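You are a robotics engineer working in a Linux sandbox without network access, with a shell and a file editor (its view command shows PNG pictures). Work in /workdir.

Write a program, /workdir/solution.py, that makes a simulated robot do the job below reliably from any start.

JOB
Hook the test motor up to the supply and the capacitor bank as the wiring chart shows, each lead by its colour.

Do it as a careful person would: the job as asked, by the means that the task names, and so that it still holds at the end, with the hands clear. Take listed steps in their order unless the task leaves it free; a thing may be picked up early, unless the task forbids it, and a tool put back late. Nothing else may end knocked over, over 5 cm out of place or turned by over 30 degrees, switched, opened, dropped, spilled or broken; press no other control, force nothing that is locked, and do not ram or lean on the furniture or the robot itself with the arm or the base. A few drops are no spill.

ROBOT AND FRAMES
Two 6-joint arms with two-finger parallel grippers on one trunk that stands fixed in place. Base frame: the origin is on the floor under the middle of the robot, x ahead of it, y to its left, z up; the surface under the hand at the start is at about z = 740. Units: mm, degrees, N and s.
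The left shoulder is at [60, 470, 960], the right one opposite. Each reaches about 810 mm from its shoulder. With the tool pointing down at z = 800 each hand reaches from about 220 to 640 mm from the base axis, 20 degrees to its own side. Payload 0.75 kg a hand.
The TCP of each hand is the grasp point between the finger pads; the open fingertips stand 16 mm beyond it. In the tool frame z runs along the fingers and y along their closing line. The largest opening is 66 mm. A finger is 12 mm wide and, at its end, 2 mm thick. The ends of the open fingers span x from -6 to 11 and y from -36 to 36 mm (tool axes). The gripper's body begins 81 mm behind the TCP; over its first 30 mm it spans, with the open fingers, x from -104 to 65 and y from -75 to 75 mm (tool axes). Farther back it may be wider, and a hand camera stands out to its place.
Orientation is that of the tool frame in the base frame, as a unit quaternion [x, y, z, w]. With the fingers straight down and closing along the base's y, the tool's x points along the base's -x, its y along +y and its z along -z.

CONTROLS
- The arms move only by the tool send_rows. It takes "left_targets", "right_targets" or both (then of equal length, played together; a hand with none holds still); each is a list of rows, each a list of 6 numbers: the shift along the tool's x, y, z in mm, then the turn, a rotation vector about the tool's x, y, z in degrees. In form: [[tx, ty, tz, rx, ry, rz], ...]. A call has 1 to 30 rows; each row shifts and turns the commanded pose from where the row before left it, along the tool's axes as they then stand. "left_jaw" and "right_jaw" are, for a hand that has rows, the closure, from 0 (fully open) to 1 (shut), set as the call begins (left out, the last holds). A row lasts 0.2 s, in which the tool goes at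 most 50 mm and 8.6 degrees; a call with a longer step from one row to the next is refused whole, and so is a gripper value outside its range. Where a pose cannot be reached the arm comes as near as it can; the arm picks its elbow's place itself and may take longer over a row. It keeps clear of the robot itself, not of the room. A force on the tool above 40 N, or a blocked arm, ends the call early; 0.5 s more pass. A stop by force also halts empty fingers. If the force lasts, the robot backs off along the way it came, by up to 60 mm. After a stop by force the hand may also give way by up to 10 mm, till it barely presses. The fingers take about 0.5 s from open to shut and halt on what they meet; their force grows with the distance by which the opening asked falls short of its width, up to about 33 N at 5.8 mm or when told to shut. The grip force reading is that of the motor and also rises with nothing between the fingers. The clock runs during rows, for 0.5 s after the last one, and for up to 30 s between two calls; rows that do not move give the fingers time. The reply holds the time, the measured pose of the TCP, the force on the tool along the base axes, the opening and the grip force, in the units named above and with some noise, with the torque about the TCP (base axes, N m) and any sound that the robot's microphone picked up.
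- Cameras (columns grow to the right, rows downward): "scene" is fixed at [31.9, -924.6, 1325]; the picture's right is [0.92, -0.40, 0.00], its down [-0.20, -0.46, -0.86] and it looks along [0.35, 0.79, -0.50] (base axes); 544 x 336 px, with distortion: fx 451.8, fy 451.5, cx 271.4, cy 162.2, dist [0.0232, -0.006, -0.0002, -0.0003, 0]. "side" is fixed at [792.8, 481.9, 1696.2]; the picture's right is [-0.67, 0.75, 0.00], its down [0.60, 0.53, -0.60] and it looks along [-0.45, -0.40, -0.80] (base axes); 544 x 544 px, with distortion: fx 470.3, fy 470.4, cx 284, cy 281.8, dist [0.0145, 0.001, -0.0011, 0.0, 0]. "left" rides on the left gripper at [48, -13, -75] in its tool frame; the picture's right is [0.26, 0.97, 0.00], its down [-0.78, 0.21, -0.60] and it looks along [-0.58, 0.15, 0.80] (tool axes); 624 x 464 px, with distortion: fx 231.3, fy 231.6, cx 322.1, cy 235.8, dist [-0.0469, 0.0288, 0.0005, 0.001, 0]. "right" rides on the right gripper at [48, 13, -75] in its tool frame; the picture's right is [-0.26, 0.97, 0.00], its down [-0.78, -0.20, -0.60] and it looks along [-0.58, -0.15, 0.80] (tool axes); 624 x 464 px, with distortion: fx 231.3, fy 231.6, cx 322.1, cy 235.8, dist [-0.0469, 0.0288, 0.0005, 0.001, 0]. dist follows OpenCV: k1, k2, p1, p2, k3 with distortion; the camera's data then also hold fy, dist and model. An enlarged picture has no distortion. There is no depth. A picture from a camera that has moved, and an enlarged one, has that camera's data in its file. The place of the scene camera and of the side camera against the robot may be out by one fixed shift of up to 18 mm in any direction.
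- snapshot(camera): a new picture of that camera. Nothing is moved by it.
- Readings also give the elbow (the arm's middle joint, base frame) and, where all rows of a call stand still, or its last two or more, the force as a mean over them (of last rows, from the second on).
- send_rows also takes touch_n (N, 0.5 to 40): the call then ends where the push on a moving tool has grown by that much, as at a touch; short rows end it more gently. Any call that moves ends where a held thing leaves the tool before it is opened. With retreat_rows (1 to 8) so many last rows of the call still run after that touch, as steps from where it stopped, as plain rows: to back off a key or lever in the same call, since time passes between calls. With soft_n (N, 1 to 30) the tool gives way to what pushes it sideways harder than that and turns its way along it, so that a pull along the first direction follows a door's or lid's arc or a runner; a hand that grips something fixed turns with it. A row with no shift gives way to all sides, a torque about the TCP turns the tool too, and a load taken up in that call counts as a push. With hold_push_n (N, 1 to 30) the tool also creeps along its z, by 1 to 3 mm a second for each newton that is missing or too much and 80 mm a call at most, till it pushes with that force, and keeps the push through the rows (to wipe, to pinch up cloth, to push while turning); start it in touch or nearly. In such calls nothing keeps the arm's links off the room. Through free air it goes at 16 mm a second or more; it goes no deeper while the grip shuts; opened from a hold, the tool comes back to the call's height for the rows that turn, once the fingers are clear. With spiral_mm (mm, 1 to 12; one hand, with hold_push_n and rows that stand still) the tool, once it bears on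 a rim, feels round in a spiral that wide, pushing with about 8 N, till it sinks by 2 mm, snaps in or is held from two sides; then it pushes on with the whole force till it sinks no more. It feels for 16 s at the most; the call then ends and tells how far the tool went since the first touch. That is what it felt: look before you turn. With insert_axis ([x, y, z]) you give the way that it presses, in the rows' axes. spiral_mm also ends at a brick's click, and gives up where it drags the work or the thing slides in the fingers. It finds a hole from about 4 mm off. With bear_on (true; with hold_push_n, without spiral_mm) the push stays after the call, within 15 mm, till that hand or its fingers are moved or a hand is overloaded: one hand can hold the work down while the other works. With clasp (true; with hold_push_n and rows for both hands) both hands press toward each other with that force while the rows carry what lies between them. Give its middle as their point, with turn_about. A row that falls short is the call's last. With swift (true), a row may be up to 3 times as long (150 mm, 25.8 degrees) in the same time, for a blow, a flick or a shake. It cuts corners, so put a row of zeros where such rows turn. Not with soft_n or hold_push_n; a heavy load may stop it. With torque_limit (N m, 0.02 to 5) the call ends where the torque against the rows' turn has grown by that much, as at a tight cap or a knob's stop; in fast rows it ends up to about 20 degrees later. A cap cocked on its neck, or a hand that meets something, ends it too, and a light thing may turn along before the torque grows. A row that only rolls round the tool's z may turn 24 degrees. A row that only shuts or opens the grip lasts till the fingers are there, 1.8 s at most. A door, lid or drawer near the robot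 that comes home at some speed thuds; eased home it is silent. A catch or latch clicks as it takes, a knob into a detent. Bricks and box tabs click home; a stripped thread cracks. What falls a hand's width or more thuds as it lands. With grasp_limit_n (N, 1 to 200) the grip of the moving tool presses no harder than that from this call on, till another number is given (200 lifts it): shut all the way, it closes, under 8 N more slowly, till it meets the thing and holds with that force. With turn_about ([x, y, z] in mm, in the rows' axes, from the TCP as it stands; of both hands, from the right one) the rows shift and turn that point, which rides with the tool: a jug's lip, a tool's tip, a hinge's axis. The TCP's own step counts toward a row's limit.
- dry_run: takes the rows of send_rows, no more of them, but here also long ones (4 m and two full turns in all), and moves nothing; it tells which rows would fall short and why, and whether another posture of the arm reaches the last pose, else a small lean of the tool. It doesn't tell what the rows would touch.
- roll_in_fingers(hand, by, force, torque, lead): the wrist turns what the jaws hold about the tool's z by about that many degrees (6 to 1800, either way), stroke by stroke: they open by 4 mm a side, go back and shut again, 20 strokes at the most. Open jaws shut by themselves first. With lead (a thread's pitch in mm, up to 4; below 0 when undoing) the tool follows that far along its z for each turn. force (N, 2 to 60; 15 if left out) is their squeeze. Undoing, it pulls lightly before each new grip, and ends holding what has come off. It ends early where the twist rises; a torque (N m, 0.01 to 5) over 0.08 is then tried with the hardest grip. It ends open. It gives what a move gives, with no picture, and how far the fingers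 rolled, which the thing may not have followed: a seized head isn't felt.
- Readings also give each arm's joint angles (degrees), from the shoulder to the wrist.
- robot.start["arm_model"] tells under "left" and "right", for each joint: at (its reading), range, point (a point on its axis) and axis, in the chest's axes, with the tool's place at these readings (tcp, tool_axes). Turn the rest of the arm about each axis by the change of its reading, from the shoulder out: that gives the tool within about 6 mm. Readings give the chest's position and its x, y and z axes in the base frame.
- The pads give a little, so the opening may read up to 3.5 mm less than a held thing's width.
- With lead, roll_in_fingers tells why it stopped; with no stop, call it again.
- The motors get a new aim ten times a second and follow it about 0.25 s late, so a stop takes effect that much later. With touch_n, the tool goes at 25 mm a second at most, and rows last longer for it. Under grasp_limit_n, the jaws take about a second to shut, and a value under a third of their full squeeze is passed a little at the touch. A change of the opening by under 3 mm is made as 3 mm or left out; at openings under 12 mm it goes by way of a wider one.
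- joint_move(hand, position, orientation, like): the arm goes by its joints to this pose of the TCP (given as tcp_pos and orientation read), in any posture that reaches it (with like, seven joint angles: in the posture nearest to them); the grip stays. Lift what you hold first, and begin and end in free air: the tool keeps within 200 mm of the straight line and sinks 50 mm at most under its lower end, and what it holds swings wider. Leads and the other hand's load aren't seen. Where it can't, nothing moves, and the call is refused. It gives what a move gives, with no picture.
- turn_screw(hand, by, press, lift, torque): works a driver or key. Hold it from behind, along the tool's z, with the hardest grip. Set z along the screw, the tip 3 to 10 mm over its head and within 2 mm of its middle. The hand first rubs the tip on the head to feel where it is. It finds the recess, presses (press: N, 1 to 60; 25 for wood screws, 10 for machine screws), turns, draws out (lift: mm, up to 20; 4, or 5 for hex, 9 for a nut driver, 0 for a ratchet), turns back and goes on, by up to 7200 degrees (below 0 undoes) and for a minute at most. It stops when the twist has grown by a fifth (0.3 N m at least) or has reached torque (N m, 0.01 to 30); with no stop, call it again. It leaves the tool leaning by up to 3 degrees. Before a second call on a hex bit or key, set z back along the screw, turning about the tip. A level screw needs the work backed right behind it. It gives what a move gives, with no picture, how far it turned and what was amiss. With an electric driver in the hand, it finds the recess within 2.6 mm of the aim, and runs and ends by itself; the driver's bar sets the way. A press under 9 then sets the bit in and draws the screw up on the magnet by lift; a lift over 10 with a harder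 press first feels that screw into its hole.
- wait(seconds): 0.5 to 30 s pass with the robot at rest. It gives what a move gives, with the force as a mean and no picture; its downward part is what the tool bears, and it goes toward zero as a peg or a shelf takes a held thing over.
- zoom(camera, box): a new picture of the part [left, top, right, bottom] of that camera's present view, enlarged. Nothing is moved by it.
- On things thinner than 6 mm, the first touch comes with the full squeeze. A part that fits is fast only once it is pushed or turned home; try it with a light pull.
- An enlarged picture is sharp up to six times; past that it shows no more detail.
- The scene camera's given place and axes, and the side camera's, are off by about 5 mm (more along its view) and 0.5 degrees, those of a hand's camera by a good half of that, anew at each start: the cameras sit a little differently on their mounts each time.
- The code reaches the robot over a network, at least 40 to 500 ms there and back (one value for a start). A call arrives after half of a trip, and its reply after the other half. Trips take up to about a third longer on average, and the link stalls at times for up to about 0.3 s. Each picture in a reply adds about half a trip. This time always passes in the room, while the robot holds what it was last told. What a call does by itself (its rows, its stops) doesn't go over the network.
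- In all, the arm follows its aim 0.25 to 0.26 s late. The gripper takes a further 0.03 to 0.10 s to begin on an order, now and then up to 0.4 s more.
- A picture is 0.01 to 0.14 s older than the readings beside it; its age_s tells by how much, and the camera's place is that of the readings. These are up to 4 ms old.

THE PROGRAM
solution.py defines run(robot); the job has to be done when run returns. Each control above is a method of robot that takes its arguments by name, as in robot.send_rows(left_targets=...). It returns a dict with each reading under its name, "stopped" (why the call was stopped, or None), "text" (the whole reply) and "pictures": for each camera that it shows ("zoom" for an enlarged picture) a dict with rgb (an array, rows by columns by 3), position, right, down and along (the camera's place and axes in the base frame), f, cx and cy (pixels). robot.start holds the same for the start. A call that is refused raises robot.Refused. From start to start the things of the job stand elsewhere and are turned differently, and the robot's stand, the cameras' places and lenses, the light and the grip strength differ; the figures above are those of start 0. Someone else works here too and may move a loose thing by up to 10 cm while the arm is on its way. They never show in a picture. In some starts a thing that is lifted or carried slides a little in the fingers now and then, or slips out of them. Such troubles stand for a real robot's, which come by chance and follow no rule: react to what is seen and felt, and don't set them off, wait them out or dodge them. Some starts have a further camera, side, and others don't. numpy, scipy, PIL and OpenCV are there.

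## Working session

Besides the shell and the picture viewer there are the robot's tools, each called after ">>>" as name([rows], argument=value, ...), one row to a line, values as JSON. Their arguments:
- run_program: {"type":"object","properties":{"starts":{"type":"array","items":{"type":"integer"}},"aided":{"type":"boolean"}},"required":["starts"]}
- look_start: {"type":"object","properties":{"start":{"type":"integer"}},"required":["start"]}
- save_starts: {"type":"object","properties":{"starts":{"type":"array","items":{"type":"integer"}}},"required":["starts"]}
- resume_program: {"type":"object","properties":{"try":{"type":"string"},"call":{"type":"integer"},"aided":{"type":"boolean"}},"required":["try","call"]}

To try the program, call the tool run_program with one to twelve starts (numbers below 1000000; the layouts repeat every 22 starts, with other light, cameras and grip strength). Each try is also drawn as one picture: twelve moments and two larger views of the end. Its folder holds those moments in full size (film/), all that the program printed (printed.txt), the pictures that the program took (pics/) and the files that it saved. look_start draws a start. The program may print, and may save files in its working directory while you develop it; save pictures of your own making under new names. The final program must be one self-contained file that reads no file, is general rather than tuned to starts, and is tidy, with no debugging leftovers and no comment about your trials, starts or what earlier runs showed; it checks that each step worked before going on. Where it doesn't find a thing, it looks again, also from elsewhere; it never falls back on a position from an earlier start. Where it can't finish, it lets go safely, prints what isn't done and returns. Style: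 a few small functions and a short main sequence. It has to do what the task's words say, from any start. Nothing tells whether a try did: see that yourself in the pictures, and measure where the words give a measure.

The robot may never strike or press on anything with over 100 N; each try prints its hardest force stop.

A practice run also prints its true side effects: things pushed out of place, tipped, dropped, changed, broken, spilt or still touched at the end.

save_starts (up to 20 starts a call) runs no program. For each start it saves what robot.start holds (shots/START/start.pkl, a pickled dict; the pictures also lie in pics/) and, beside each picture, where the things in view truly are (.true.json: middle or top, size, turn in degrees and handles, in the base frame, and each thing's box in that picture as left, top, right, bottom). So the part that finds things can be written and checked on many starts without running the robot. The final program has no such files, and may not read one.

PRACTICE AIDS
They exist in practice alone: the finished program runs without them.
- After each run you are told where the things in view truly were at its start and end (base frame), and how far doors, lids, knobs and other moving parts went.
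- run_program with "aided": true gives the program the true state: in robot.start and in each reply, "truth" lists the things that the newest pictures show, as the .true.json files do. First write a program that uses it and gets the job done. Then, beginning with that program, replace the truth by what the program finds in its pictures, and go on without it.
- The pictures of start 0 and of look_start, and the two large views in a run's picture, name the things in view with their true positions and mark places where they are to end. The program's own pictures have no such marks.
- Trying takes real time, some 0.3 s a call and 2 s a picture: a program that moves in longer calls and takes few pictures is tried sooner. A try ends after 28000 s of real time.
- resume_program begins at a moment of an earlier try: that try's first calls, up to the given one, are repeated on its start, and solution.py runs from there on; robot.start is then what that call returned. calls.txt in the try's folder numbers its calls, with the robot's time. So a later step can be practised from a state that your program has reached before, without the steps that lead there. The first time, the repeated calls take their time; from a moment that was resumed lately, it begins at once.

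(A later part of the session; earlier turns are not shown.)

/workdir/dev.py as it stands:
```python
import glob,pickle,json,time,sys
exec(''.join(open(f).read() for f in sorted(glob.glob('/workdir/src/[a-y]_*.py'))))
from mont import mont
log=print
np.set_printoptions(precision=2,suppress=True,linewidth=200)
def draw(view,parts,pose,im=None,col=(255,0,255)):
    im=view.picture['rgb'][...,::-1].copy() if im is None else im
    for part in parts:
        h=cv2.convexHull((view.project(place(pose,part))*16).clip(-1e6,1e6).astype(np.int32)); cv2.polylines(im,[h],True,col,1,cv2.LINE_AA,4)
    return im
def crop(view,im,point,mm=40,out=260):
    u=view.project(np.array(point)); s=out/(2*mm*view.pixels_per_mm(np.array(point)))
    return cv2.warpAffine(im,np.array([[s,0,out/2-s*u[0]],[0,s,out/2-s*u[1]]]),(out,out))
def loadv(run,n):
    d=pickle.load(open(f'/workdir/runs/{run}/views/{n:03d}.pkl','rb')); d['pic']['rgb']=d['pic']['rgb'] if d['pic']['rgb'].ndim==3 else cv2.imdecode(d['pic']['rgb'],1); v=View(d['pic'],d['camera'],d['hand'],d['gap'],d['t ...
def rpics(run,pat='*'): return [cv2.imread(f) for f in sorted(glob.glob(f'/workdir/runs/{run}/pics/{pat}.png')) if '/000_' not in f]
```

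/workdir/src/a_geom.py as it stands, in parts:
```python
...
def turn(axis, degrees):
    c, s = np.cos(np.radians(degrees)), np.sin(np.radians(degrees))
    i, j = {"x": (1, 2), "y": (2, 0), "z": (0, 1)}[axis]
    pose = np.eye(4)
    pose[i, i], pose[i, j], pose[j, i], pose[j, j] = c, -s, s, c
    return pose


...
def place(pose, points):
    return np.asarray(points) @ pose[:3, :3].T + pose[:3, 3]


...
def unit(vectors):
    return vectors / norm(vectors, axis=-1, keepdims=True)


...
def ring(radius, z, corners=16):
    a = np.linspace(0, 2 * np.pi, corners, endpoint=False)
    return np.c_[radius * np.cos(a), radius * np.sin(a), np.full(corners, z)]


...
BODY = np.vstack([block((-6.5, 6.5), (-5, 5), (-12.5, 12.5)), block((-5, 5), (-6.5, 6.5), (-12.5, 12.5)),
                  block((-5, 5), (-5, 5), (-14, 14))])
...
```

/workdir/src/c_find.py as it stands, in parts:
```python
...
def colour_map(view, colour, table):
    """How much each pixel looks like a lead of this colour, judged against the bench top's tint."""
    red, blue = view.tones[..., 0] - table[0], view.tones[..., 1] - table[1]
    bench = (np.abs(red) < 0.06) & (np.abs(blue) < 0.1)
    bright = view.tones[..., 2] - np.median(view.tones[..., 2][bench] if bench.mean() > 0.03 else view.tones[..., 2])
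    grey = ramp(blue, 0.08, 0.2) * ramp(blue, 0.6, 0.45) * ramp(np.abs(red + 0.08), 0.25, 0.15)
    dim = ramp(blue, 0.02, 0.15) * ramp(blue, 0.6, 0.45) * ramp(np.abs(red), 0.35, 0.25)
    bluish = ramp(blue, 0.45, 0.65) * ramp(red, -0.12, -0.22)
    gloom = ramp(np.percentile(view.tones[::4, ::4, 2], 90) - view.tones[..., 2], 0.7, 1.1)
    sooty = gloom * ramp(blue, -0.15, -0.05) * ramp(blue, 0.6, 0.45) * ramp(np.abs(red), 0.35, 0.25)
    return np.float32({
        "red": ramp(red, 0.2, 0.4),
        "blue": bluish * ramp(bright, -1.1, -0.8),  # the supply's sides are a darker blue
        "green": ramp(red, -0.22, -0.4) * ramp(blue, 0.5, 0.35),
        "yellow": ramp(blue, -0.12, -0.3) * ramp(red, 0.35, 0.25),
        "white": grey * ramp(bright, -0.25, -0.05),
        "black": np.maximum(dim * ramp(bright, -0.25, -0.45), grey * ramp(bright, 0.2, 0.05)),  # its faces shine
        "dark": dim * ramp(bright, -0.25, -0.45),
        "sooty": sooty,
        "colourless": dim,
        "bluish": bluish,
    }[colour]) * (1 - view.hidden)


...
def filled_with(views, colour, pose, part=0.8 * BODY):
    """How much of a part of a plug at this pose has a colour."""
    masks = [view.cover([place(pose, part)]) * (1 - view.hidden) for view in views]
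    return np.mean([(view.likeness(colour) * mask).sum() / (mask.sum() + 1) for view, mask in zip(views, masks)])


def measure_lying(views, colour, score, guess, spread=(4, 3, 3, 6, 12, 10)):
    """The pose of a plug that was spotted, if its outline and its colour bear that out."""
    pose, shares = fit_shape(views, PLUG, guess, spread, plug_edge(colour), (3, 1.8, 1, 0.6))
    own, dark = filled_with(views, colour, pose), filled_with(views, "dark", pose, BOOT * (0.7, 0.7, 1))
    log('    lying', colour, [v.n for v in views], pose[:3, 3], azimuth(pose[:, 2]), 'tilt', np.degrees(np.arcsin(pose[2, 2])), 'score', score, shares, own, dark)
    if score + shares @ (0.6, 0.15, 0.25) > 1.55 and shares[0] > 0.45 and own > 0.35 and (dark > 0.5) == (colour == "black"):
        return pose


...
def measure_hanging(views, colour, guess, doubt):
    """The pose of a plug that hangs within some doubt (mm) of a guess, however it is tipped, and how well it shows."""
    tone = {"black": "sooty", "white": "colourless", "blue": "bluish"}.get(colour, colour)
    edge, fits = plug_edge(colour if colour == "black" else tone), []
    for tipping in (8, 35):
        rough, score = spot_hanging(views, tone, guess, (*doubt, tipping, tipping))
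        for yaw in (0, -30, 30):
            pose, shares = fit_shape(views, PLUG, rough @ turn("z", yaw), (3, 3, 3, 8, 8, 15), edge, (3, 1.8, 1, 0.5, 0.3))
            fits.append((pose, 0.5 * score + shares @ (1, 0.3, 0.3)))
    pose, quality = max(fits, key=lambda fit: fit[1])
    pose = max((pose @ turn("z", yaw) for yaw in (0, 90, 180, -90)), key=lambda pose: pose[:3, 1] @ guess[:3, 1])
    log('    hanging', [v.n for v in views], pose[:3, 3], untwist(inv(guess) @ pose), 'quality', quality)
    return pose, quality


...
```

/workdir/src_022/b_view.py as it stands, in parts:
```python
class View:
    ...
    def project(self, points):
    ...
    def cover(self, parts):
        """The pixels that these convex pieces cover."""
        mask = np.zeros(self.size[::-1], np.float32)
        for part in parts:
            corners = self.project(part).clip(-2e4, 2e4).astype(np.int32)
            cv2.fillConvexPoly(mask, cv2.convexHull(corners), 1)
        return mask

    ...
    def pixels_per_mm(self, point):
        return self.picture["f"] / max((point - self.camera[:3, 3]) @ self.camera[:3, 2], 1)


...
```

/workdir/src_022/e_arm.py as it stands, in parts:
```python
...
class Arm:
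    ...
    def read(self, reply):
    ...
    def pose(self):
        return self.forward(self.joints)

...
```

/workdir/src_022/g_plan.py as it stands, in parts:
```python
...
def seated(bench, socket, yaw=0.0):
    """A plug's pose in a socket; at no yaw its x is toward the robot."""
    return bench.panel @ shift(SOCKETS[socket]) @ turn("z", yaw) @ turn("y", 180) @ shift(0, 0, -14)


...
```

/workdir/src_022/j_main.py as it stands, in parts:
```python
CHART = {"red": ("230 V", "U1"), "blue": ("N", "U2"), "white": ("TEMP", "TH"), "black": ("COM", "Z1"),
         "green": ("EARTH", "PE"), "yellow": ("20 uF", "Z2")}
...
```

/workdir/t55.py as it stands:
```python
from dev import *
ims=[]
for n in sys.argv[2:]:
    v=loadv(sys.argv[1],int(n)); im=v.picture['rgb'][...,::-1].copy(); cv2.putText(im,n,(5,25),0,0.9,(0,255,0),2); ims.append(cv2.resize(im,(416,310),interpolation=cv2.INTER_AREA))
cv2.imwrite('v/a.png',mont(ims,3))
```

View /workdir/v/a.png

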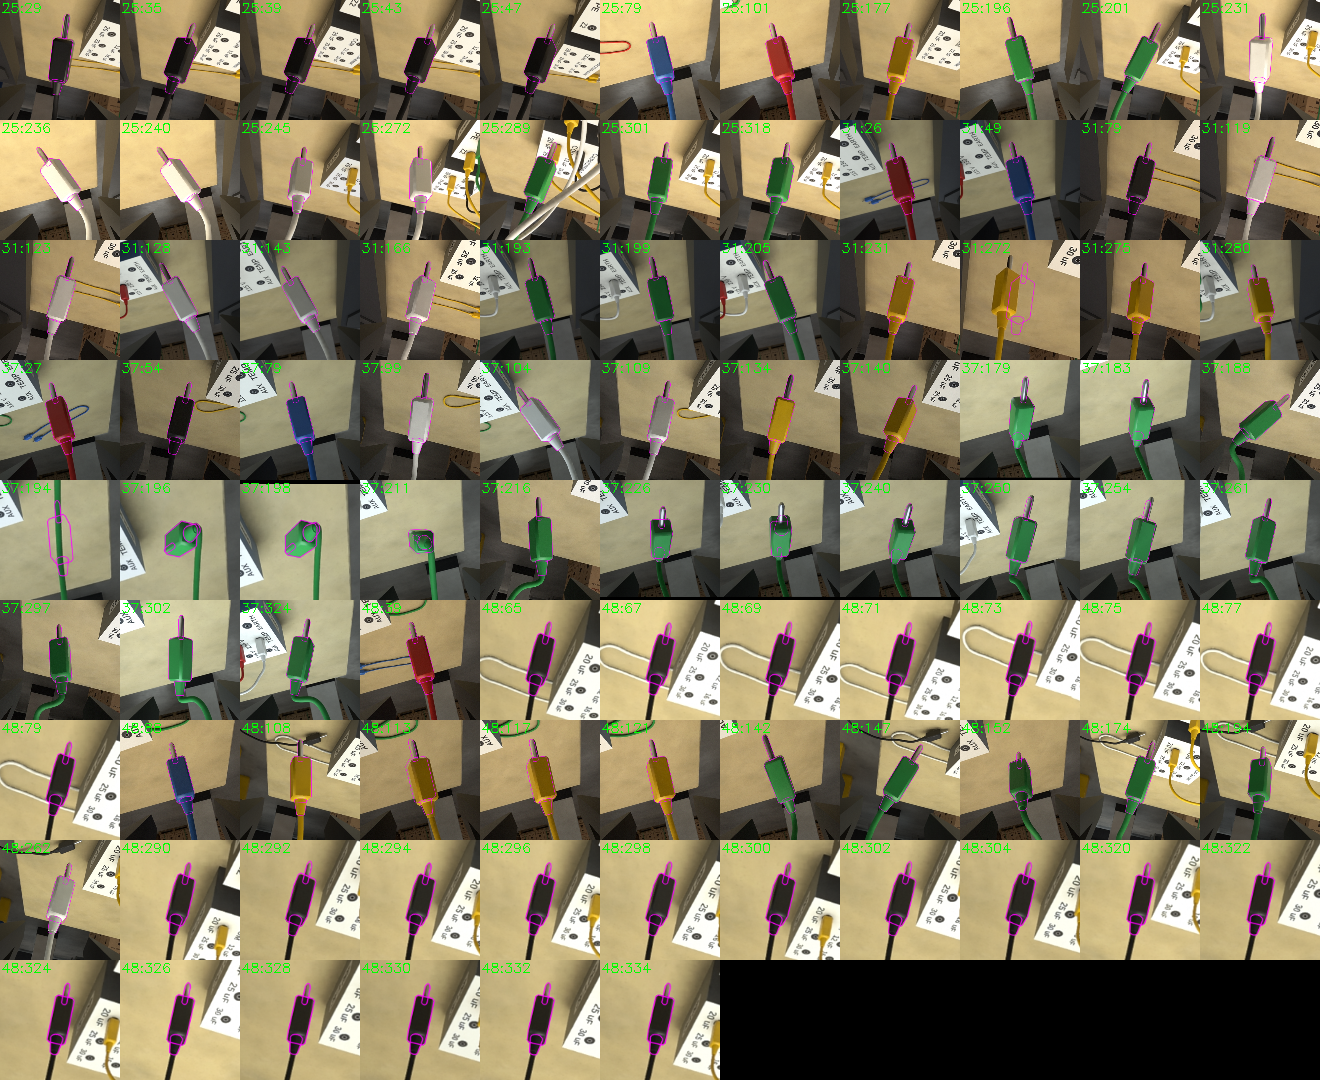

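```bash
cd /workdir; grep -h "  inspect" runs/022_*/log.txt | awk '{printf "%s ",$2}'; echo; for r in 25 31 37 48; do grep -c "" runs/022_start$r/calls.txt; grep -h "  inspect" runs/022_start$r/log.txt | awk '{printf "%s ",$2}'; echo; done; head -3 runs/022_start25/calls.txt | cut -c1-300; grep -c pop runs/022_start25/calls.txt; grep -n "pop" runs/022_start25/log.txt | cut -c1-150 | head; python3 t55.py 022_start25 285 286 331 332 && cp v/a.png v/b.png
```

```text
286 287 315 316 332 333 258 259 294 295 200 201 272 273 338 339 276 306 336 
1428
286 287 315 316 332 333 
1274
258 259 294 295 
1492
200 201 272 273 338 339 
1439
276 306 336 
1 4.5 s send_rows
2 4.8 s snapshot
3 8.2 s send_rows
0
545:  pull 21 [ -0.9  14.4 -16.6] [ 0.3  2.5 -3.7] 11.8 heard: snapheard: pop
590:  pull 24 [ -2.1  16.5 -21.1] [-0.3 -0.1 -3.9] 11.8 heard: snapheard: pop
624:  pull 24 [ -6.8  17.9 -24.2] [ 0.6  2.1 -4.1] 11.8 heard: snapheard: pop
682:  pull 24 [ -4.9  15.8 -19.9] [-0.2  0.5 -3.6] 11.8 heard: snapheard: pop
```

View /workdir/v/b.png

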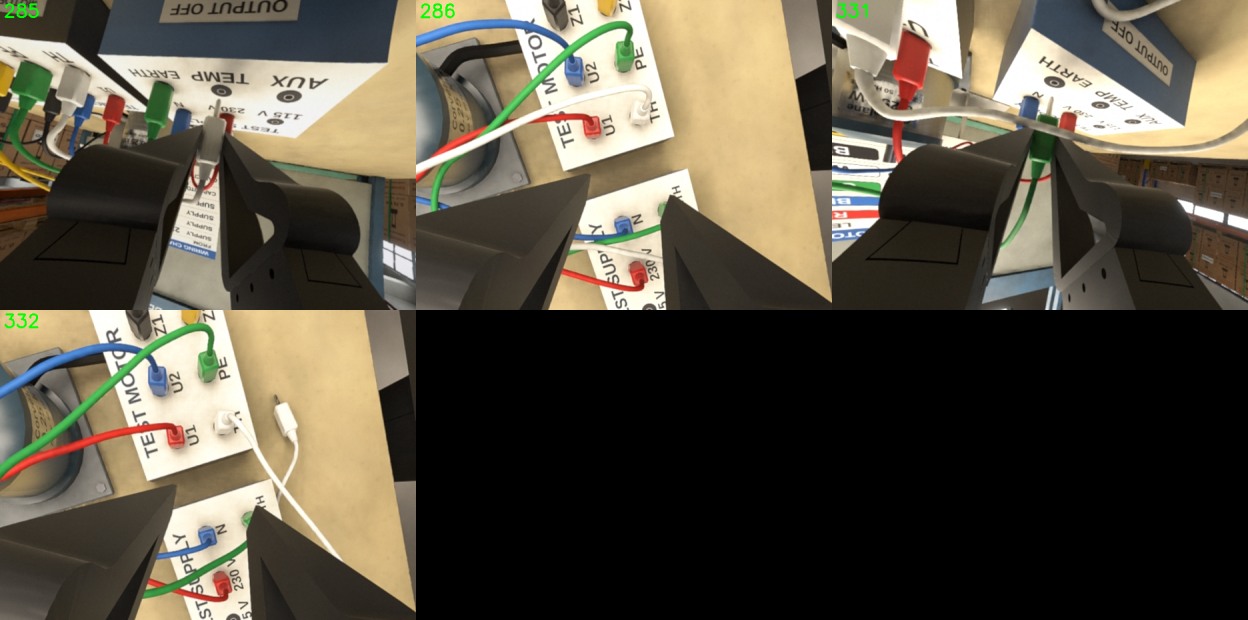

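```bash
cd /workdir && for r in runs/02[12]_*; do grep "^ plan\|^  gap\|^  down\|^CHECK\|^ setback" $r/log.txt | awk -v r=${r: -2} '/^CHECK/{if(s&&(bad||n>1))print r,c,s; s="";n=0;bad=0;c=$2" "$4" v"$NF} /^ plan/{s=$2" "$3" "$4 $5 $6} /^  down/&&s{s=s" dz"$(NF-3)} /^  gap/&&s{s=s" gap "$2;n++} /setback/&&s{bad=1; s=s" "$3" "$4" "$5}'; done | cut -c1-150; echo; grep -h "^ plan" runs/02[12]_*/log.txt | sed 's/.*(\(.*\)).*/\1/' | sort | uniq -c | sort -rn | tr '\n' ';'
```

```text
25 yellow 478 v115 0.0 right (35,0,0) plug is not
25 yellow 500 v125 0.0 right (35,0,0) plug is not
25 yellow 521 v135 -2.67 right (35,8,0) plug is not
25 yellow 542 v145 -7.32 right (35,-8,0) plug is not
25 yellow 563 v155 -2.41 right (35,0,0) plug is not
37 green 647 v158 -24.1 left (28,0,-26) dz[ gap 0.0 gap 0.0 fingers did not
37 green 676 v163 -24.1 left (28,0,-26) dz4.2 gap 0.0 gap 0.0 fingers did not
37 green 707 v170 -30.06 left (0,0,-26) dz[2.1 gap 13.9 gap 12.0
37 green 1226 v274 -26.38 left (-20,0,12) plug is not
48 white 948 v208 -8.67 right (35,0,26) dz1.01 gap 13.5 gap 0.0 fingers did not
48 white 1016 v239 -8.67 right (35,0,26) dz1.13 gap 13.5 gap 0.0 fingers did not

     25 35, 0, 0;      8 0, 0, 0;      6 28, 0, 0;      4 35, 0, 26;      4 15, 0, 0;      3 35, 0, -12;      2 35, 8, 0;      2 35, 0, 12;      2 28, 8, 0;      2 28, 0, -26;      2 -20, 0, 12;      1 35, -8, 0;      1 28, 0, 12;      1 28, 0, -12;      1 0, 0, -26;
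```

```bash
cd /workdir && cat mock.py | head -120
```

```text
"""kinematic stand-in: python3 mock.py [start]; runs solution.py in /tmp/mock"""
import pickle,runpy,os,sys,numpy as np
from scipy.spatial.transform import Rotation
st=sys.argv[1] if len(sys.argv)>1 else '0'
os.makedirs('/tmp/mock'+st,exist_ok=True); os.chdir('/tmp/mock'+st)
S=runpy.run_path('/workdir/solution.py')
class Rb:
    class Refused(Exception): pass
    def __init__(s):
        s.start=pickle.load(open(f'/workdir/shots/{st}/start.pkl','rb')); s.arms={n:S['Arm'].__new__(S['Arm']) for n in('left','right')}; [S['_ainit'](a,s,n) for n,a in s.arms.items()]; s.r={k:v for k,v in s.start.items() if k!='pictures'}; s.n=0
    def rep(s):
        s.n+=1
        for n,a in s.arms.items():
            q=a.command+S['SAG']; T=a.chain(q); a.joints=q
            s.r.update({n+'_tcp_pos':T[:3,3].tolist(),n+'_orientation':Rotation.from_matrix(T[:3,:3]).as_quat().tolist(),n+'_joint angles':np.insert(q,2,0).tolist(),n+'_finger_gap':a.gap,n+'_mean force':[0,0,0]})
        return dict(s.r,stopped=None,text="")
    def send_rows(s,**k):
        for n,a in s.arms.items():
            if n+'_jaw' in k: a.gap=max(66*(1-k[n+'_jaw']),11.9)
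            R=k.get(n+'_targets',[]); assert len(R)<=30
            for r in R:
                assert np.linalg.norm(r[:3])<=50 and np.linalg.norm(r[3:])<=8.6,r
                a.command=a.toward(a.chain(a.command)@S['twist'](r),a.command)
        return s.rep()
    def wait(s,seconds): return s.rep()
    def joint_move(s,hand,position,orientation,like):
        s.arms[hand].command=np.delete(like,2); return s.rep()
    def snapshot(s,camera):
        p=dict(s.start['pictures'][camera])
        if camera in s.arms:
            c=s.arms[camera].pose@s.arms[camera].mount; p.update(position=c[:3,3],right=c[:3,0],down=c[:3,1],along=c[:3,2])
        return dict(pictures={camera:p})
    def zoom(s,camera,box): return dict(pictures={'zoom':s.snapshot(camera)['pictures'][camera]})
    def wait(s,seconds): return s.rep()
G=S['run'].__globals__; U2=pickle.load(open('/workdir/U2.pkl','rb')); PL=pickle.load(open('/workdir/plugs.pkl','rb'))[int(st)%22]
def gb(b):
    b.panel=G['shift'](*U2[int(st)%22][:2],788)
    for a in b.arms.values(): a.tint=np.zeros(3); a.swing(G['home'](a))
G['get_bearings']=gb
G['spot_lying']=lambda v,c,m,r,f:[(1.4,p) for k,p in PL if k==c and np.abs(p[:2,3]-m[:2]).max()<r]
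G['measure_lying']=lambda v,c,s,g,*a:g
G['overview']=G['side_view']=lambda t='':None
G['fit_shape']=lambda v,parts,g,*a,**k:(g,np.ones(len(parts)))
HANG=float(sys.argv[2]) if len(sys.argv)>2 else 459
FAIL=float(sys.argv[3]) if len(sys.argv)>3 else 0
rng=np.random.default_rng(int(st)); shift,place,inv,norm=G['shift'],G['place'],G['inv'],G['norm']
def mh(v,c,g,d):
    b=G['_state']['bench']; top=max((a for a in b.arms.values() if a.held is not None),key=lambda a:a.pose[2,3]); p=g.copy(); p[:3,3]=(top.pose@top.held)[:3,3]+(18,0,-HANG); return p,2.0
G['measure_hanging']=mh
G['fit_held']=lambda v,c,m:(m,2.0)
_b=G['Arm'].bear
def bear(s,f,*a): r=_b(s,f*0.02,*a); s.heard='snap'*int(rng.random()>FAIL) if s.heard=='' and f[2]<-10 else s.heard; s.heard+=' '; return r
G['Arm'].bear=bear
G['feel_in']=lambda a,g:True
def draw_out(a,g): a.move(a.displaced(a.joints,28*G['UP'])); return True
G['draw_out']=draw_out
G['inspect']=lambda b:None
worst={}
def note(k,v):
    f=sys._getframe(); names=[]
    while f: names.append(f.f_code.co_name); f=f.f_back
    who=[n for n in names if n in('roll_over','change_places','carry_over','hand_over','catch','unplug','plug_in','lift_clear','pick','advance','put_down','survey','find_lead')]
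    key=(k,'/'.join(who[:2])); worst[key]=min(worst.get(key,1e9),v)
def watch(rb):
    b=G['_state']['bench']
    if b is None or b.panel is None or not hasattr(b,'leads'): return
    f=sys._getframe(); lead=None
    while f and lead is None: lead=f.f_locals.get('lead'); f=f.f_back
    P={n:a.chain(a.command+S['SAG']) for n,a in rb.arms.items()}
    H=[place(P[n],G['hand_points'](a.gap)) for n,a in rb.arms.items()]
    note('hands',norm(H[0][:,None]-H[1][None],axis=2).min())
    for n,a in rb.arms.items(): note('room',b.room(P[n],a.gap)); note('elbow',161-(a.command+S['SAG'])[2])
    if lead is None: return
    ends=[P[n]@a.held for n,a in b.arms.items() if a.held is not None]+[G['seated'](b,s) for s in G['CHART'][lead.colour] if s in b.filled]
    if len(ends)==2:
        e=[place(p,(0,0,-24)) for p in ends]; d=e[1]-e[0]; L=norm(d)
        bend=sum(8*(t-np.sin(t)) for t in (np.arccos(np.clip(-ends[0][:3,2]@d/L,-1,1)),np.arccos(np.clip(ends[1][:3,2]@d/L,-1,1))))
        note('slack',HANG-48-L-bend)
_sr=Rb.send_rows
def sr(s,**k):
    n=max(len(k.get(h+'_targets',[])) for h in s.arms)
    for i in range(0,n,2):
        r=_sr(s,**{a:(v[i:i+2] if a.endswith('targets') else v) for a,v in k.items()}); s.n-=1; watch(s)
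    s.n+=1; return r
Rb.send_rows=sr
r=Rb(); S['run'](r); print('mock done',st,r.n,'; '.join(f'{k[0]} {k[1]} {v:.0f}' for k,v in sorted(worst.items()) if v<{'hands':50,'room':0,'slack':30,'elbow':2}[k[0]]))
```

```bash
cd /workdir && cat > edit.py <<'E'
def sub(f,a,b):
    f='/workdir/src/'+f; s=open(f).read(); assert s.count(a)==1,(f,a,s.count(a)); open(f,'w').write(s.replace(a,b))
def cut(f,a,b,new):
    f='/workdir/src/'+f; s=open(f).read(); i=s.index(a); j=s.index(b,i) if b else len(s); open(f,'w').write(s[:i]+new+s[j:])
E
python3 - <<'E'
from edit import *
sub('c_find.py','''        "sooty": sooty,''','''        "sooty": sooty,
        "light": 1 - gloom,''')
sub('c_find.py','''    pose = max((pose @ turn("z", yaw) for yaw in (0, 90, 180, -90)), key=lambda pose: pose[:3, 1] @ guess[:3, 1])
''','')
sub('c_find.py','''def measure_lying(''','''def shows_seated(view, colour, pose):
    """How clearly a plug covers the dark mouth of its socket; a black one is told by its top."""
    tone, z = {"white": ("light", 14), "black": ("sooty", -12), "blue": ("bluish", 14)}.get(colour, (colour, 14))
    return filled_with([view], tone, pose, ring(3.5, z))


def measure_lying(''')
E
cat > t63.py <<'E'
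from dev import *
from multiprocessing import Pool
def one(f):
    run=f.split('/')[1]; n=int(f[-7:-4]); d=pickle.load(open(f,'rb'))
    if d['panel'] is None or n<12 or d['caller'] in('measure_held','catch') or d['held'] is not None: return []
    v=loadv(run,n); b=SimpleNamespace(panel=d['panel']); out=[]
    for c,ss in CHART.items():
        for s in ss:
            p=seated(b,s); u=v.project(p[:3,3]); ray=unit(p[:3,3]-v.camera[:3,3]); ang=np.degrees(np.arccos(-ray[2]))
            if 1.2<v.pixels_per_mm(p[:3,3])<10 and (u>30).all() and (u<v.size-30).all() and ang<45 and (v.cover([place(p,1.3*BODY)])*v.hidden).sum()==0:
                out.append((c,s in d['filled'],round(float(shows_seated(v,c,p)),2),int(ang),run[-2:],n))
    return out
R=sum(Pool(2).map(one,glob.glob('runs/02[12]_*/views/*.pkl')),[])
for c in CHART:
    for f in(True,False):
        G=sorted([r for r in R if r[0]==c and r[1]==f and (c!='black' or r[3]>22)],key=lambda r:r[2]*(1 if f else -1))
        if G: print(c,f,len(G),np.percentile([r[2] for r in G],[5,25,50,75,95]),[r[2:] for r in G[:4]])
E
OMP_NUM_THREADS=1 python3 t63.py
```

```text
multiprocessing.pool.RemoteTraceback: 
"""
Traceback (most recent call last):
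  File "/workdir/t63.py", line 5, in one
    if d['panel'] is None or n<12 or d['caller'] in('measure_held','catch') or d['held'] is not None: return []
                                                                               ~^^^^^^^^
KeyError: 'held'
"""

The above exception was the direct cause of the following exception:

Traceback (most recent call last):
  File "/workdir/t63.py", line 13, in <module>
    R=sum(Pool(2).map(one,glob.glob('runs/02[12]_*/views/*.pkl')),[])
          ~~~~~~~~~~~^^^^^^^^^^^^^^^^^^^^^^^^^^^^^^^^^^^^^^^^^^^^
KeyError: 'held'
```

```bash
cd /workdir && wc -l src/*.py && cat src/a_geom.py src/b_view.py
```

```text
  103 src/a_geom.py
  151 src/b_view.py
  181 src/c_find.py
   43 src/d_panel.py
  222 src/e_arm.py
  175 src/f_bench.py
  123 src/g_plan.py
   86 src/h_search.py
  314 src/i_act.py
  121 src/j_main.py
 1519 total
from contextlib import suppress
from itertools import permutations, product
from types import SimpleNamespace

import cv2
import numpy as np
from scipy import ndimage
from scipy.optimize import least_squares
from scipy.spatial.transform import Rotation

UP = np.array([0.0, 0.0, 1.0])
TABLE_Z = 740.0
RANDOM = np.random.default_rng(0)


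class Setback(Exception):
    """A step did not work out and has to be begun again."""


def frame(rotation=np.eye(3), position=(0, 0, 0)):
    pose = np.eye(4)
    pose[:3, :3], pose[:3, 3] = rotation, position
    return pose


def shift(*vector):
    return frame(position=np.ravel(vector))


def turn(axis, degrees):
    c, s = np.cos(np.radians(degrees)), np.sin(np.radians(degrees))
    i, j = {"x": (1, 2), "y": (2, 0), "z": (0, 1)}[axis]
    pose = np.eye(4)
    pose[i, i], pose[i, j], pose[j, i], pose[j, j] = c, -s, s, c
    return pose


def twist(six):
    """The pose for a shift (mm) and a rotation vector (degrees)."""
    return frame(cv2.Rodrigues(np.radians(np.array(six[3:], float)))[0], six[:3])


def untwist(pose):
    return np.concatenate([pose[:3, 3], Rotation.from_matrix(pose[:3, :3]).as_rotvec(degrees=True)])


def place(pose, points):
    return np.asarray(points) @ pose[:3, :3].T + pose[:3, 3]


def wrap(degrees):
    return (degrees + 180) % 360 - 180


def azimuth(vector):
    return np.degrees(np.arctan2(vector[1], vector[0]))


inv, norm = np.linalg.inv, np.linalg.norm


def unit(vectors):
    return vectors / norm(vectors, axis=-1, keepdims=True)


def block(xs, ys, zs):
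    return np.array([(x, y, z) for x in xs for y in ys for z in zs], float)


def ring(radius, z, corners=16):
    a = np.linspace(0, 2 * np.pi, corners, endpoint=False)
    return np.c_[radius * np.cos(a), radius * np.sin(a), np.full(corners, z)]


def moved(points, sixes):
    """The points under each of many twists."""
    return points @ Rotation.from_rotvec(sixes[:, 3:], degrees=True).as_matrix().transpose(0, 2, 1) + sixes[:, None, :3]


def evolve(score, spread, caution, count=2000):
    """The twist within about a spread that scores best, and its score; the search narrows from stage to stage."""
    x = RANDOM.normal(size=(5 * count, 6))
    for stage in range(8):
        total = score(x * spread, stage) - caution * (x ** 2).sum(1)
        best = x[np.argsort(-total)[:max(count // 12 >> stage, 10)]]
        x = RANDOM.choice(best, count) + RANDOM.normal(size=(count, 6)) * RANDOM.random((count, 1)) * 0.5 * 0.67 ** stage
        x[0] = best[0]
    return twist(best[0] * spread), total.max()


# A plug's frame lies in the middle of its body, with z along the pin.
BODY = np.vstack([block((-6.5, 6.5), (-5, 5), (-12.5, 12.5)), block((-5, 5), (-6.5, 6.5), (-12.5, 12.5)),
                  block((-5, 5), (-5, 5), (-14, 14))])
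PIN = np.vstack([ring(1.85, 14), ring(1.85, 26), ring(1.1, 28)])
BOOT = np.vstack([ring(4.3, -14), ring(2.8, -24)])
PLUG = [BODY, PIN, BOOT]


def finger(gap, side):
    """One finger as convex pieces in the tool frame."""
    tip = np.vstack([block((6.5, -6), (0, 2), (17,)), block((14, -13), (0, 17), (-20,))])
    root = np.vstack([tip[4:], block((20, -15), (3, 33), (-30,)), block((20, -22), (6, 40), (-45, -68))])
    return [(part + (0, gap / 2, 0)) * (1, side, 1) for part in (tip, root)]


class View:
    """A picture with its camera's pose, as the arm's readings have it."""

    def __init__(self, picture, camera=None, hand=None, gap=None, tint=None):
        self.picture, self.hand, self.gap, self.tint, self.maps = picture, hand, gap, tint, {}
        self.camera = camera_pose(picture) if camera is None else camera
        self.size = np.array(picture["rgb"].shape[1::-1])
        logs = np.log(cv2.GaussianBlur(picture["rgb"].astype(np.float32), (0, 0), 0.8) + 6)
        self.tones = logs @ np.float32([[1, -0.5, 1 / 3], [-1, -0.5, 1 / 3], [0, 1, 1 / 3]])
        self.hidden = np.zeros(logs.shape[:2], np.float32)
        if hand is not None:
            self.hide(finger(gap, 1) + finger(gap, -1), [hand])

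    def project(self, points):
        local = (points - self.camera[:3, 3]) @ self.camera[:3, :3]
        depth = np.maximum(local[..., 2], 1)
        x, y = local[..., 0] / depth, local[..., 1] / depth
        p = self.picture
        if "dist" in p:
            k1, k2, p1, p2, _ = p["dist"]
            r = np.minimum(x * x + y * y, 4)
            gain = 1 + k1 * r + k2 * r * r
            x, y = x * gain + 2 * p1 * x * y + p2 * (r + 2 * x * x), y * gain + p1 * (r + 2 * y * y) + 2 * p2 * x * y
        return np.stack([p["f"] * x + p["cx"], p.get("fy", p["f"]) * y + p["cy"]], -1)

    def cover(self, parts):
        """The pixels that these convex pieces cover."""
        mask = np.zeros(self.size[::-1], np.float32)
        for part in parts:
            corners = self.project(part).clip(-2e4, 2e4).astype(np.int32)
            cv2.fillConvexPoly(mask, cv2.convexHull(corners), 1)
        return mask

    def hide(self, parts, poses):
        """Leaves out of all searches what a shape covers at these poses."""
        self.hidden = np.maximum(self.hidden, self.cover([place(pose, part) for pose in poses for part in parts]))

    def likeness(self, colour):
        if colour not in self.maps:
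            self.maps[colour] = colour_map(self, colour, self.tint)
        return self.maps[colour]

    def pixels_per_mm(self, point):
        return self.picture["f"] / max((point - self.camera[:3, 3]) @ self.camera[:3, 2], 1)


def camera_pose(picture):
    axes = np.c_[picture["right"], picture["down"], picture["along"]]
    return frame(Rotation.from_matrix(axes).as_matrix(), picture["position"])


def sample(image, pixels, outside=0):
    return cv2.remap(image, np.float32(pixels), None, cv2.INTER_LINEAR, borderValue=(outside,) * 3)


def outline(view, parts, pose, spacing):
    """Points on the visible silhouette of convex pieces, their outward normals in the picture, and their pieces."""
    hulls = [view.project(place(pose, part)).astype(np.float32) for part in parts]
    order = [cv2.convexHull(hull, returnPoints=False)[:, 0] for hull in hulls]
    points, normals, pieces = [], [], []
    for k, (part, hull, ring_order) in enumerate(zip(parts, hulls, order)):
        corners, flat = part[np.r_[ring_order, ring_order[0]]], hull[np.r_[ring_order, ring_order[0]]]
        steps = np.diff(flat, axis=0)
        run = np.r_[0, np.cumsum(norm(steps, axis=1))]
        if run[-1] < 4:
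            continue
        at = np.linspace(0, run[-1], int(np.clip(run[-1] / spacing, 8, 120)), endpoint=False) + 0.01
        edge = np.searchsorted(run, at) - 1
        share = ((at - run[edge]) / (run[edge + 1] - run[edge]))[:, None]
        pixels = flat[edge] + share * steps[edge]
        free = np.ones(len(at), bool)
        for j, other in enumerate(hulls):
            if j != k and np.all(other.min(0) < flat.max(0) + 2) and np.all(other.max(0) > flat.min(0) - 2):
                free &= [cv2.pointPolygonTest(other[order[j]], (float(u), float(v)), True) < -1.5 for u, v in pixels]
        points.append((corners[edge] + share * (corners[edge + 1] - corners[edge]))[free])
        normals.append((steps[edge][:, ::-1] * (1, -1) / norm(steps[edge], axis=1)[:, None])[free])
        pieces.append(np.full(free.sum(), k))
    if not points:
        return np.zeros((0, 3)), np.zeros((0, 2)), np.zeros(0, int)
    return np.vstack(points), np.vstack(normals), np.concatenate(pieces)


def find_edges(view, points, normals, pieces, reach, strength):
    """For each outline point the best edge within reach (pixels) along its normal; NaN where there is none."""
    offsets = np.arange(-np.ceil(reach) - 3, np.ceil(reach) + 3.1, 0.5)
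    pixels = view.project(points)
    lines = pixels[:, None] + offsets[:, None] * normals[:, None]
    score = strength(view, lines, pieces)
    usable = ndimage.maximum_filter1d(sample(view.hidden, lines, 1), 11, axis=1) < 0.1
    peak = (score >= ndimage.maximum_filter1d(score, 5, axis=1)) & usable & (np.abs(offsets) <= reach)
    best = np.argmax(score * peak * (1 - 0.4 * (offsets / reach) ** 2), axis=1).clip(1, len(offsets) - 2)
    before, top, after = (score[np.arange(len(best)), best + k] for k in (-1, 0, 1))
    offset = offsets[best] + 0.25 * (after - before) / np.maximum(2 * top - before - after, 1e-6)
    found = peak[np.arange(len(best)), best] & (top > 1)
    return np.where(found, (pixels * normals).sum(1) + offset, np.nan), usable[:, len(offsets) // 2]


def fit_shape(views, parts, guess, spread, strength, reaches, start=None):
    """Moves a shape onto the edges in the views.

    The pose may leave the guess by about spread (mm and degrees, in the shape's axes); reaches are the search
    widths of the rounds in mm. Gives the pose, and for each piece the share of its visible outline on an edge.
    """
    spread = np.array(spread, float)
    x = np.zeros(6) if start is None else untwist(inv(guess) @ start) / spread
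    for reach in reaches:
        pose, seen = guess @ twist(x * spread), []
        for view in views:
            scale = np.median([view.pixels_per_mm(place(pose, part).mean(0)) for part in parts])
            points, normals, pieces = outline(view, parts, pose, max(scale, 2))
            if len(points):
                width = max(reach * scale, 2)
                goal, visible = find_edges(view, place(pose, points), normals, pieces, width, strength)
                seen.append((view, points[visible], normals[visible], goal[visible], pieces[visible], width))
        if not seen:
            return pose, np.zeros(len(parts))

        def misses(x):
            pose = guess @ twist(x * spread)
            return np.concatenate([((view.project(place(pose, points)) * normals).sum(1) - goal) / width
                                   for view, points, normals, goal, _, width in seen])

        for _ in range(5):
            miss = misses(x)
            good = np.isfinite(miss)
            slope = np.array([misses(x + 0.01 * e) - miss for e in np.eye(6)]).T[good] / 0.01
            weighted = slope.T * 3 / (1 + (miss[good] / 0.4) ** 2)
            x = x - np.linalg.solve(weighted @ slope + np.eye(6), weighted @ miss[good] + x)
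    hit, pieces = np.abs(misses(x)) < 0.6, np.concatenate([s[4] for s in seen])
    shares = np.bincount(pieces, hit, len(parts)) / np.maximum(np.bincount(pieces, minlength=len(parts)), 8)
    return guess @ twist(x * spread), shares


def dark_edge(view, lines, pieces=None):
    """Edge strength for things that are darker than what surrounds them."""
    bright = np.exp(sample(view.tones, lines)[..., 2])
    return ndimage.gaussian_filter1d(bright, 1.5, axis=1, order=1) / (bright.max(1, keepdims=True) * 0.01)


def plug_edge(colour):
    """Edge strength for a plug: its colour ends at the rim of body and boot, and the bare pin has any rim."""
    def strength(view, lines, pieces):
        change = norm(ndimage.gaussian_filter1d(sample(view.tones, lines), 1.5, axis=1, order=1) * (1, 1, 0.4), axis=2)
        rim = np.minimum(change, 0.02 + change / 4) / 0.006
        likeness = ndimage.uniform_filter1d(sample(view.likeness(colour), lines), 5, axis=1)
        inside = np.maximum(np.roll(likeness, 5, axis=1), 0.7 if colour == "white" else 0.1)
        body = dark_edge(view, lines) if colour == "black" else rim * (0.1 + inside * (1 - np.roll(likeness, -5, axis=1)))
        return np.where(pieces[:, None] == 1, 0.9 * rim, body)
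    return strength
```

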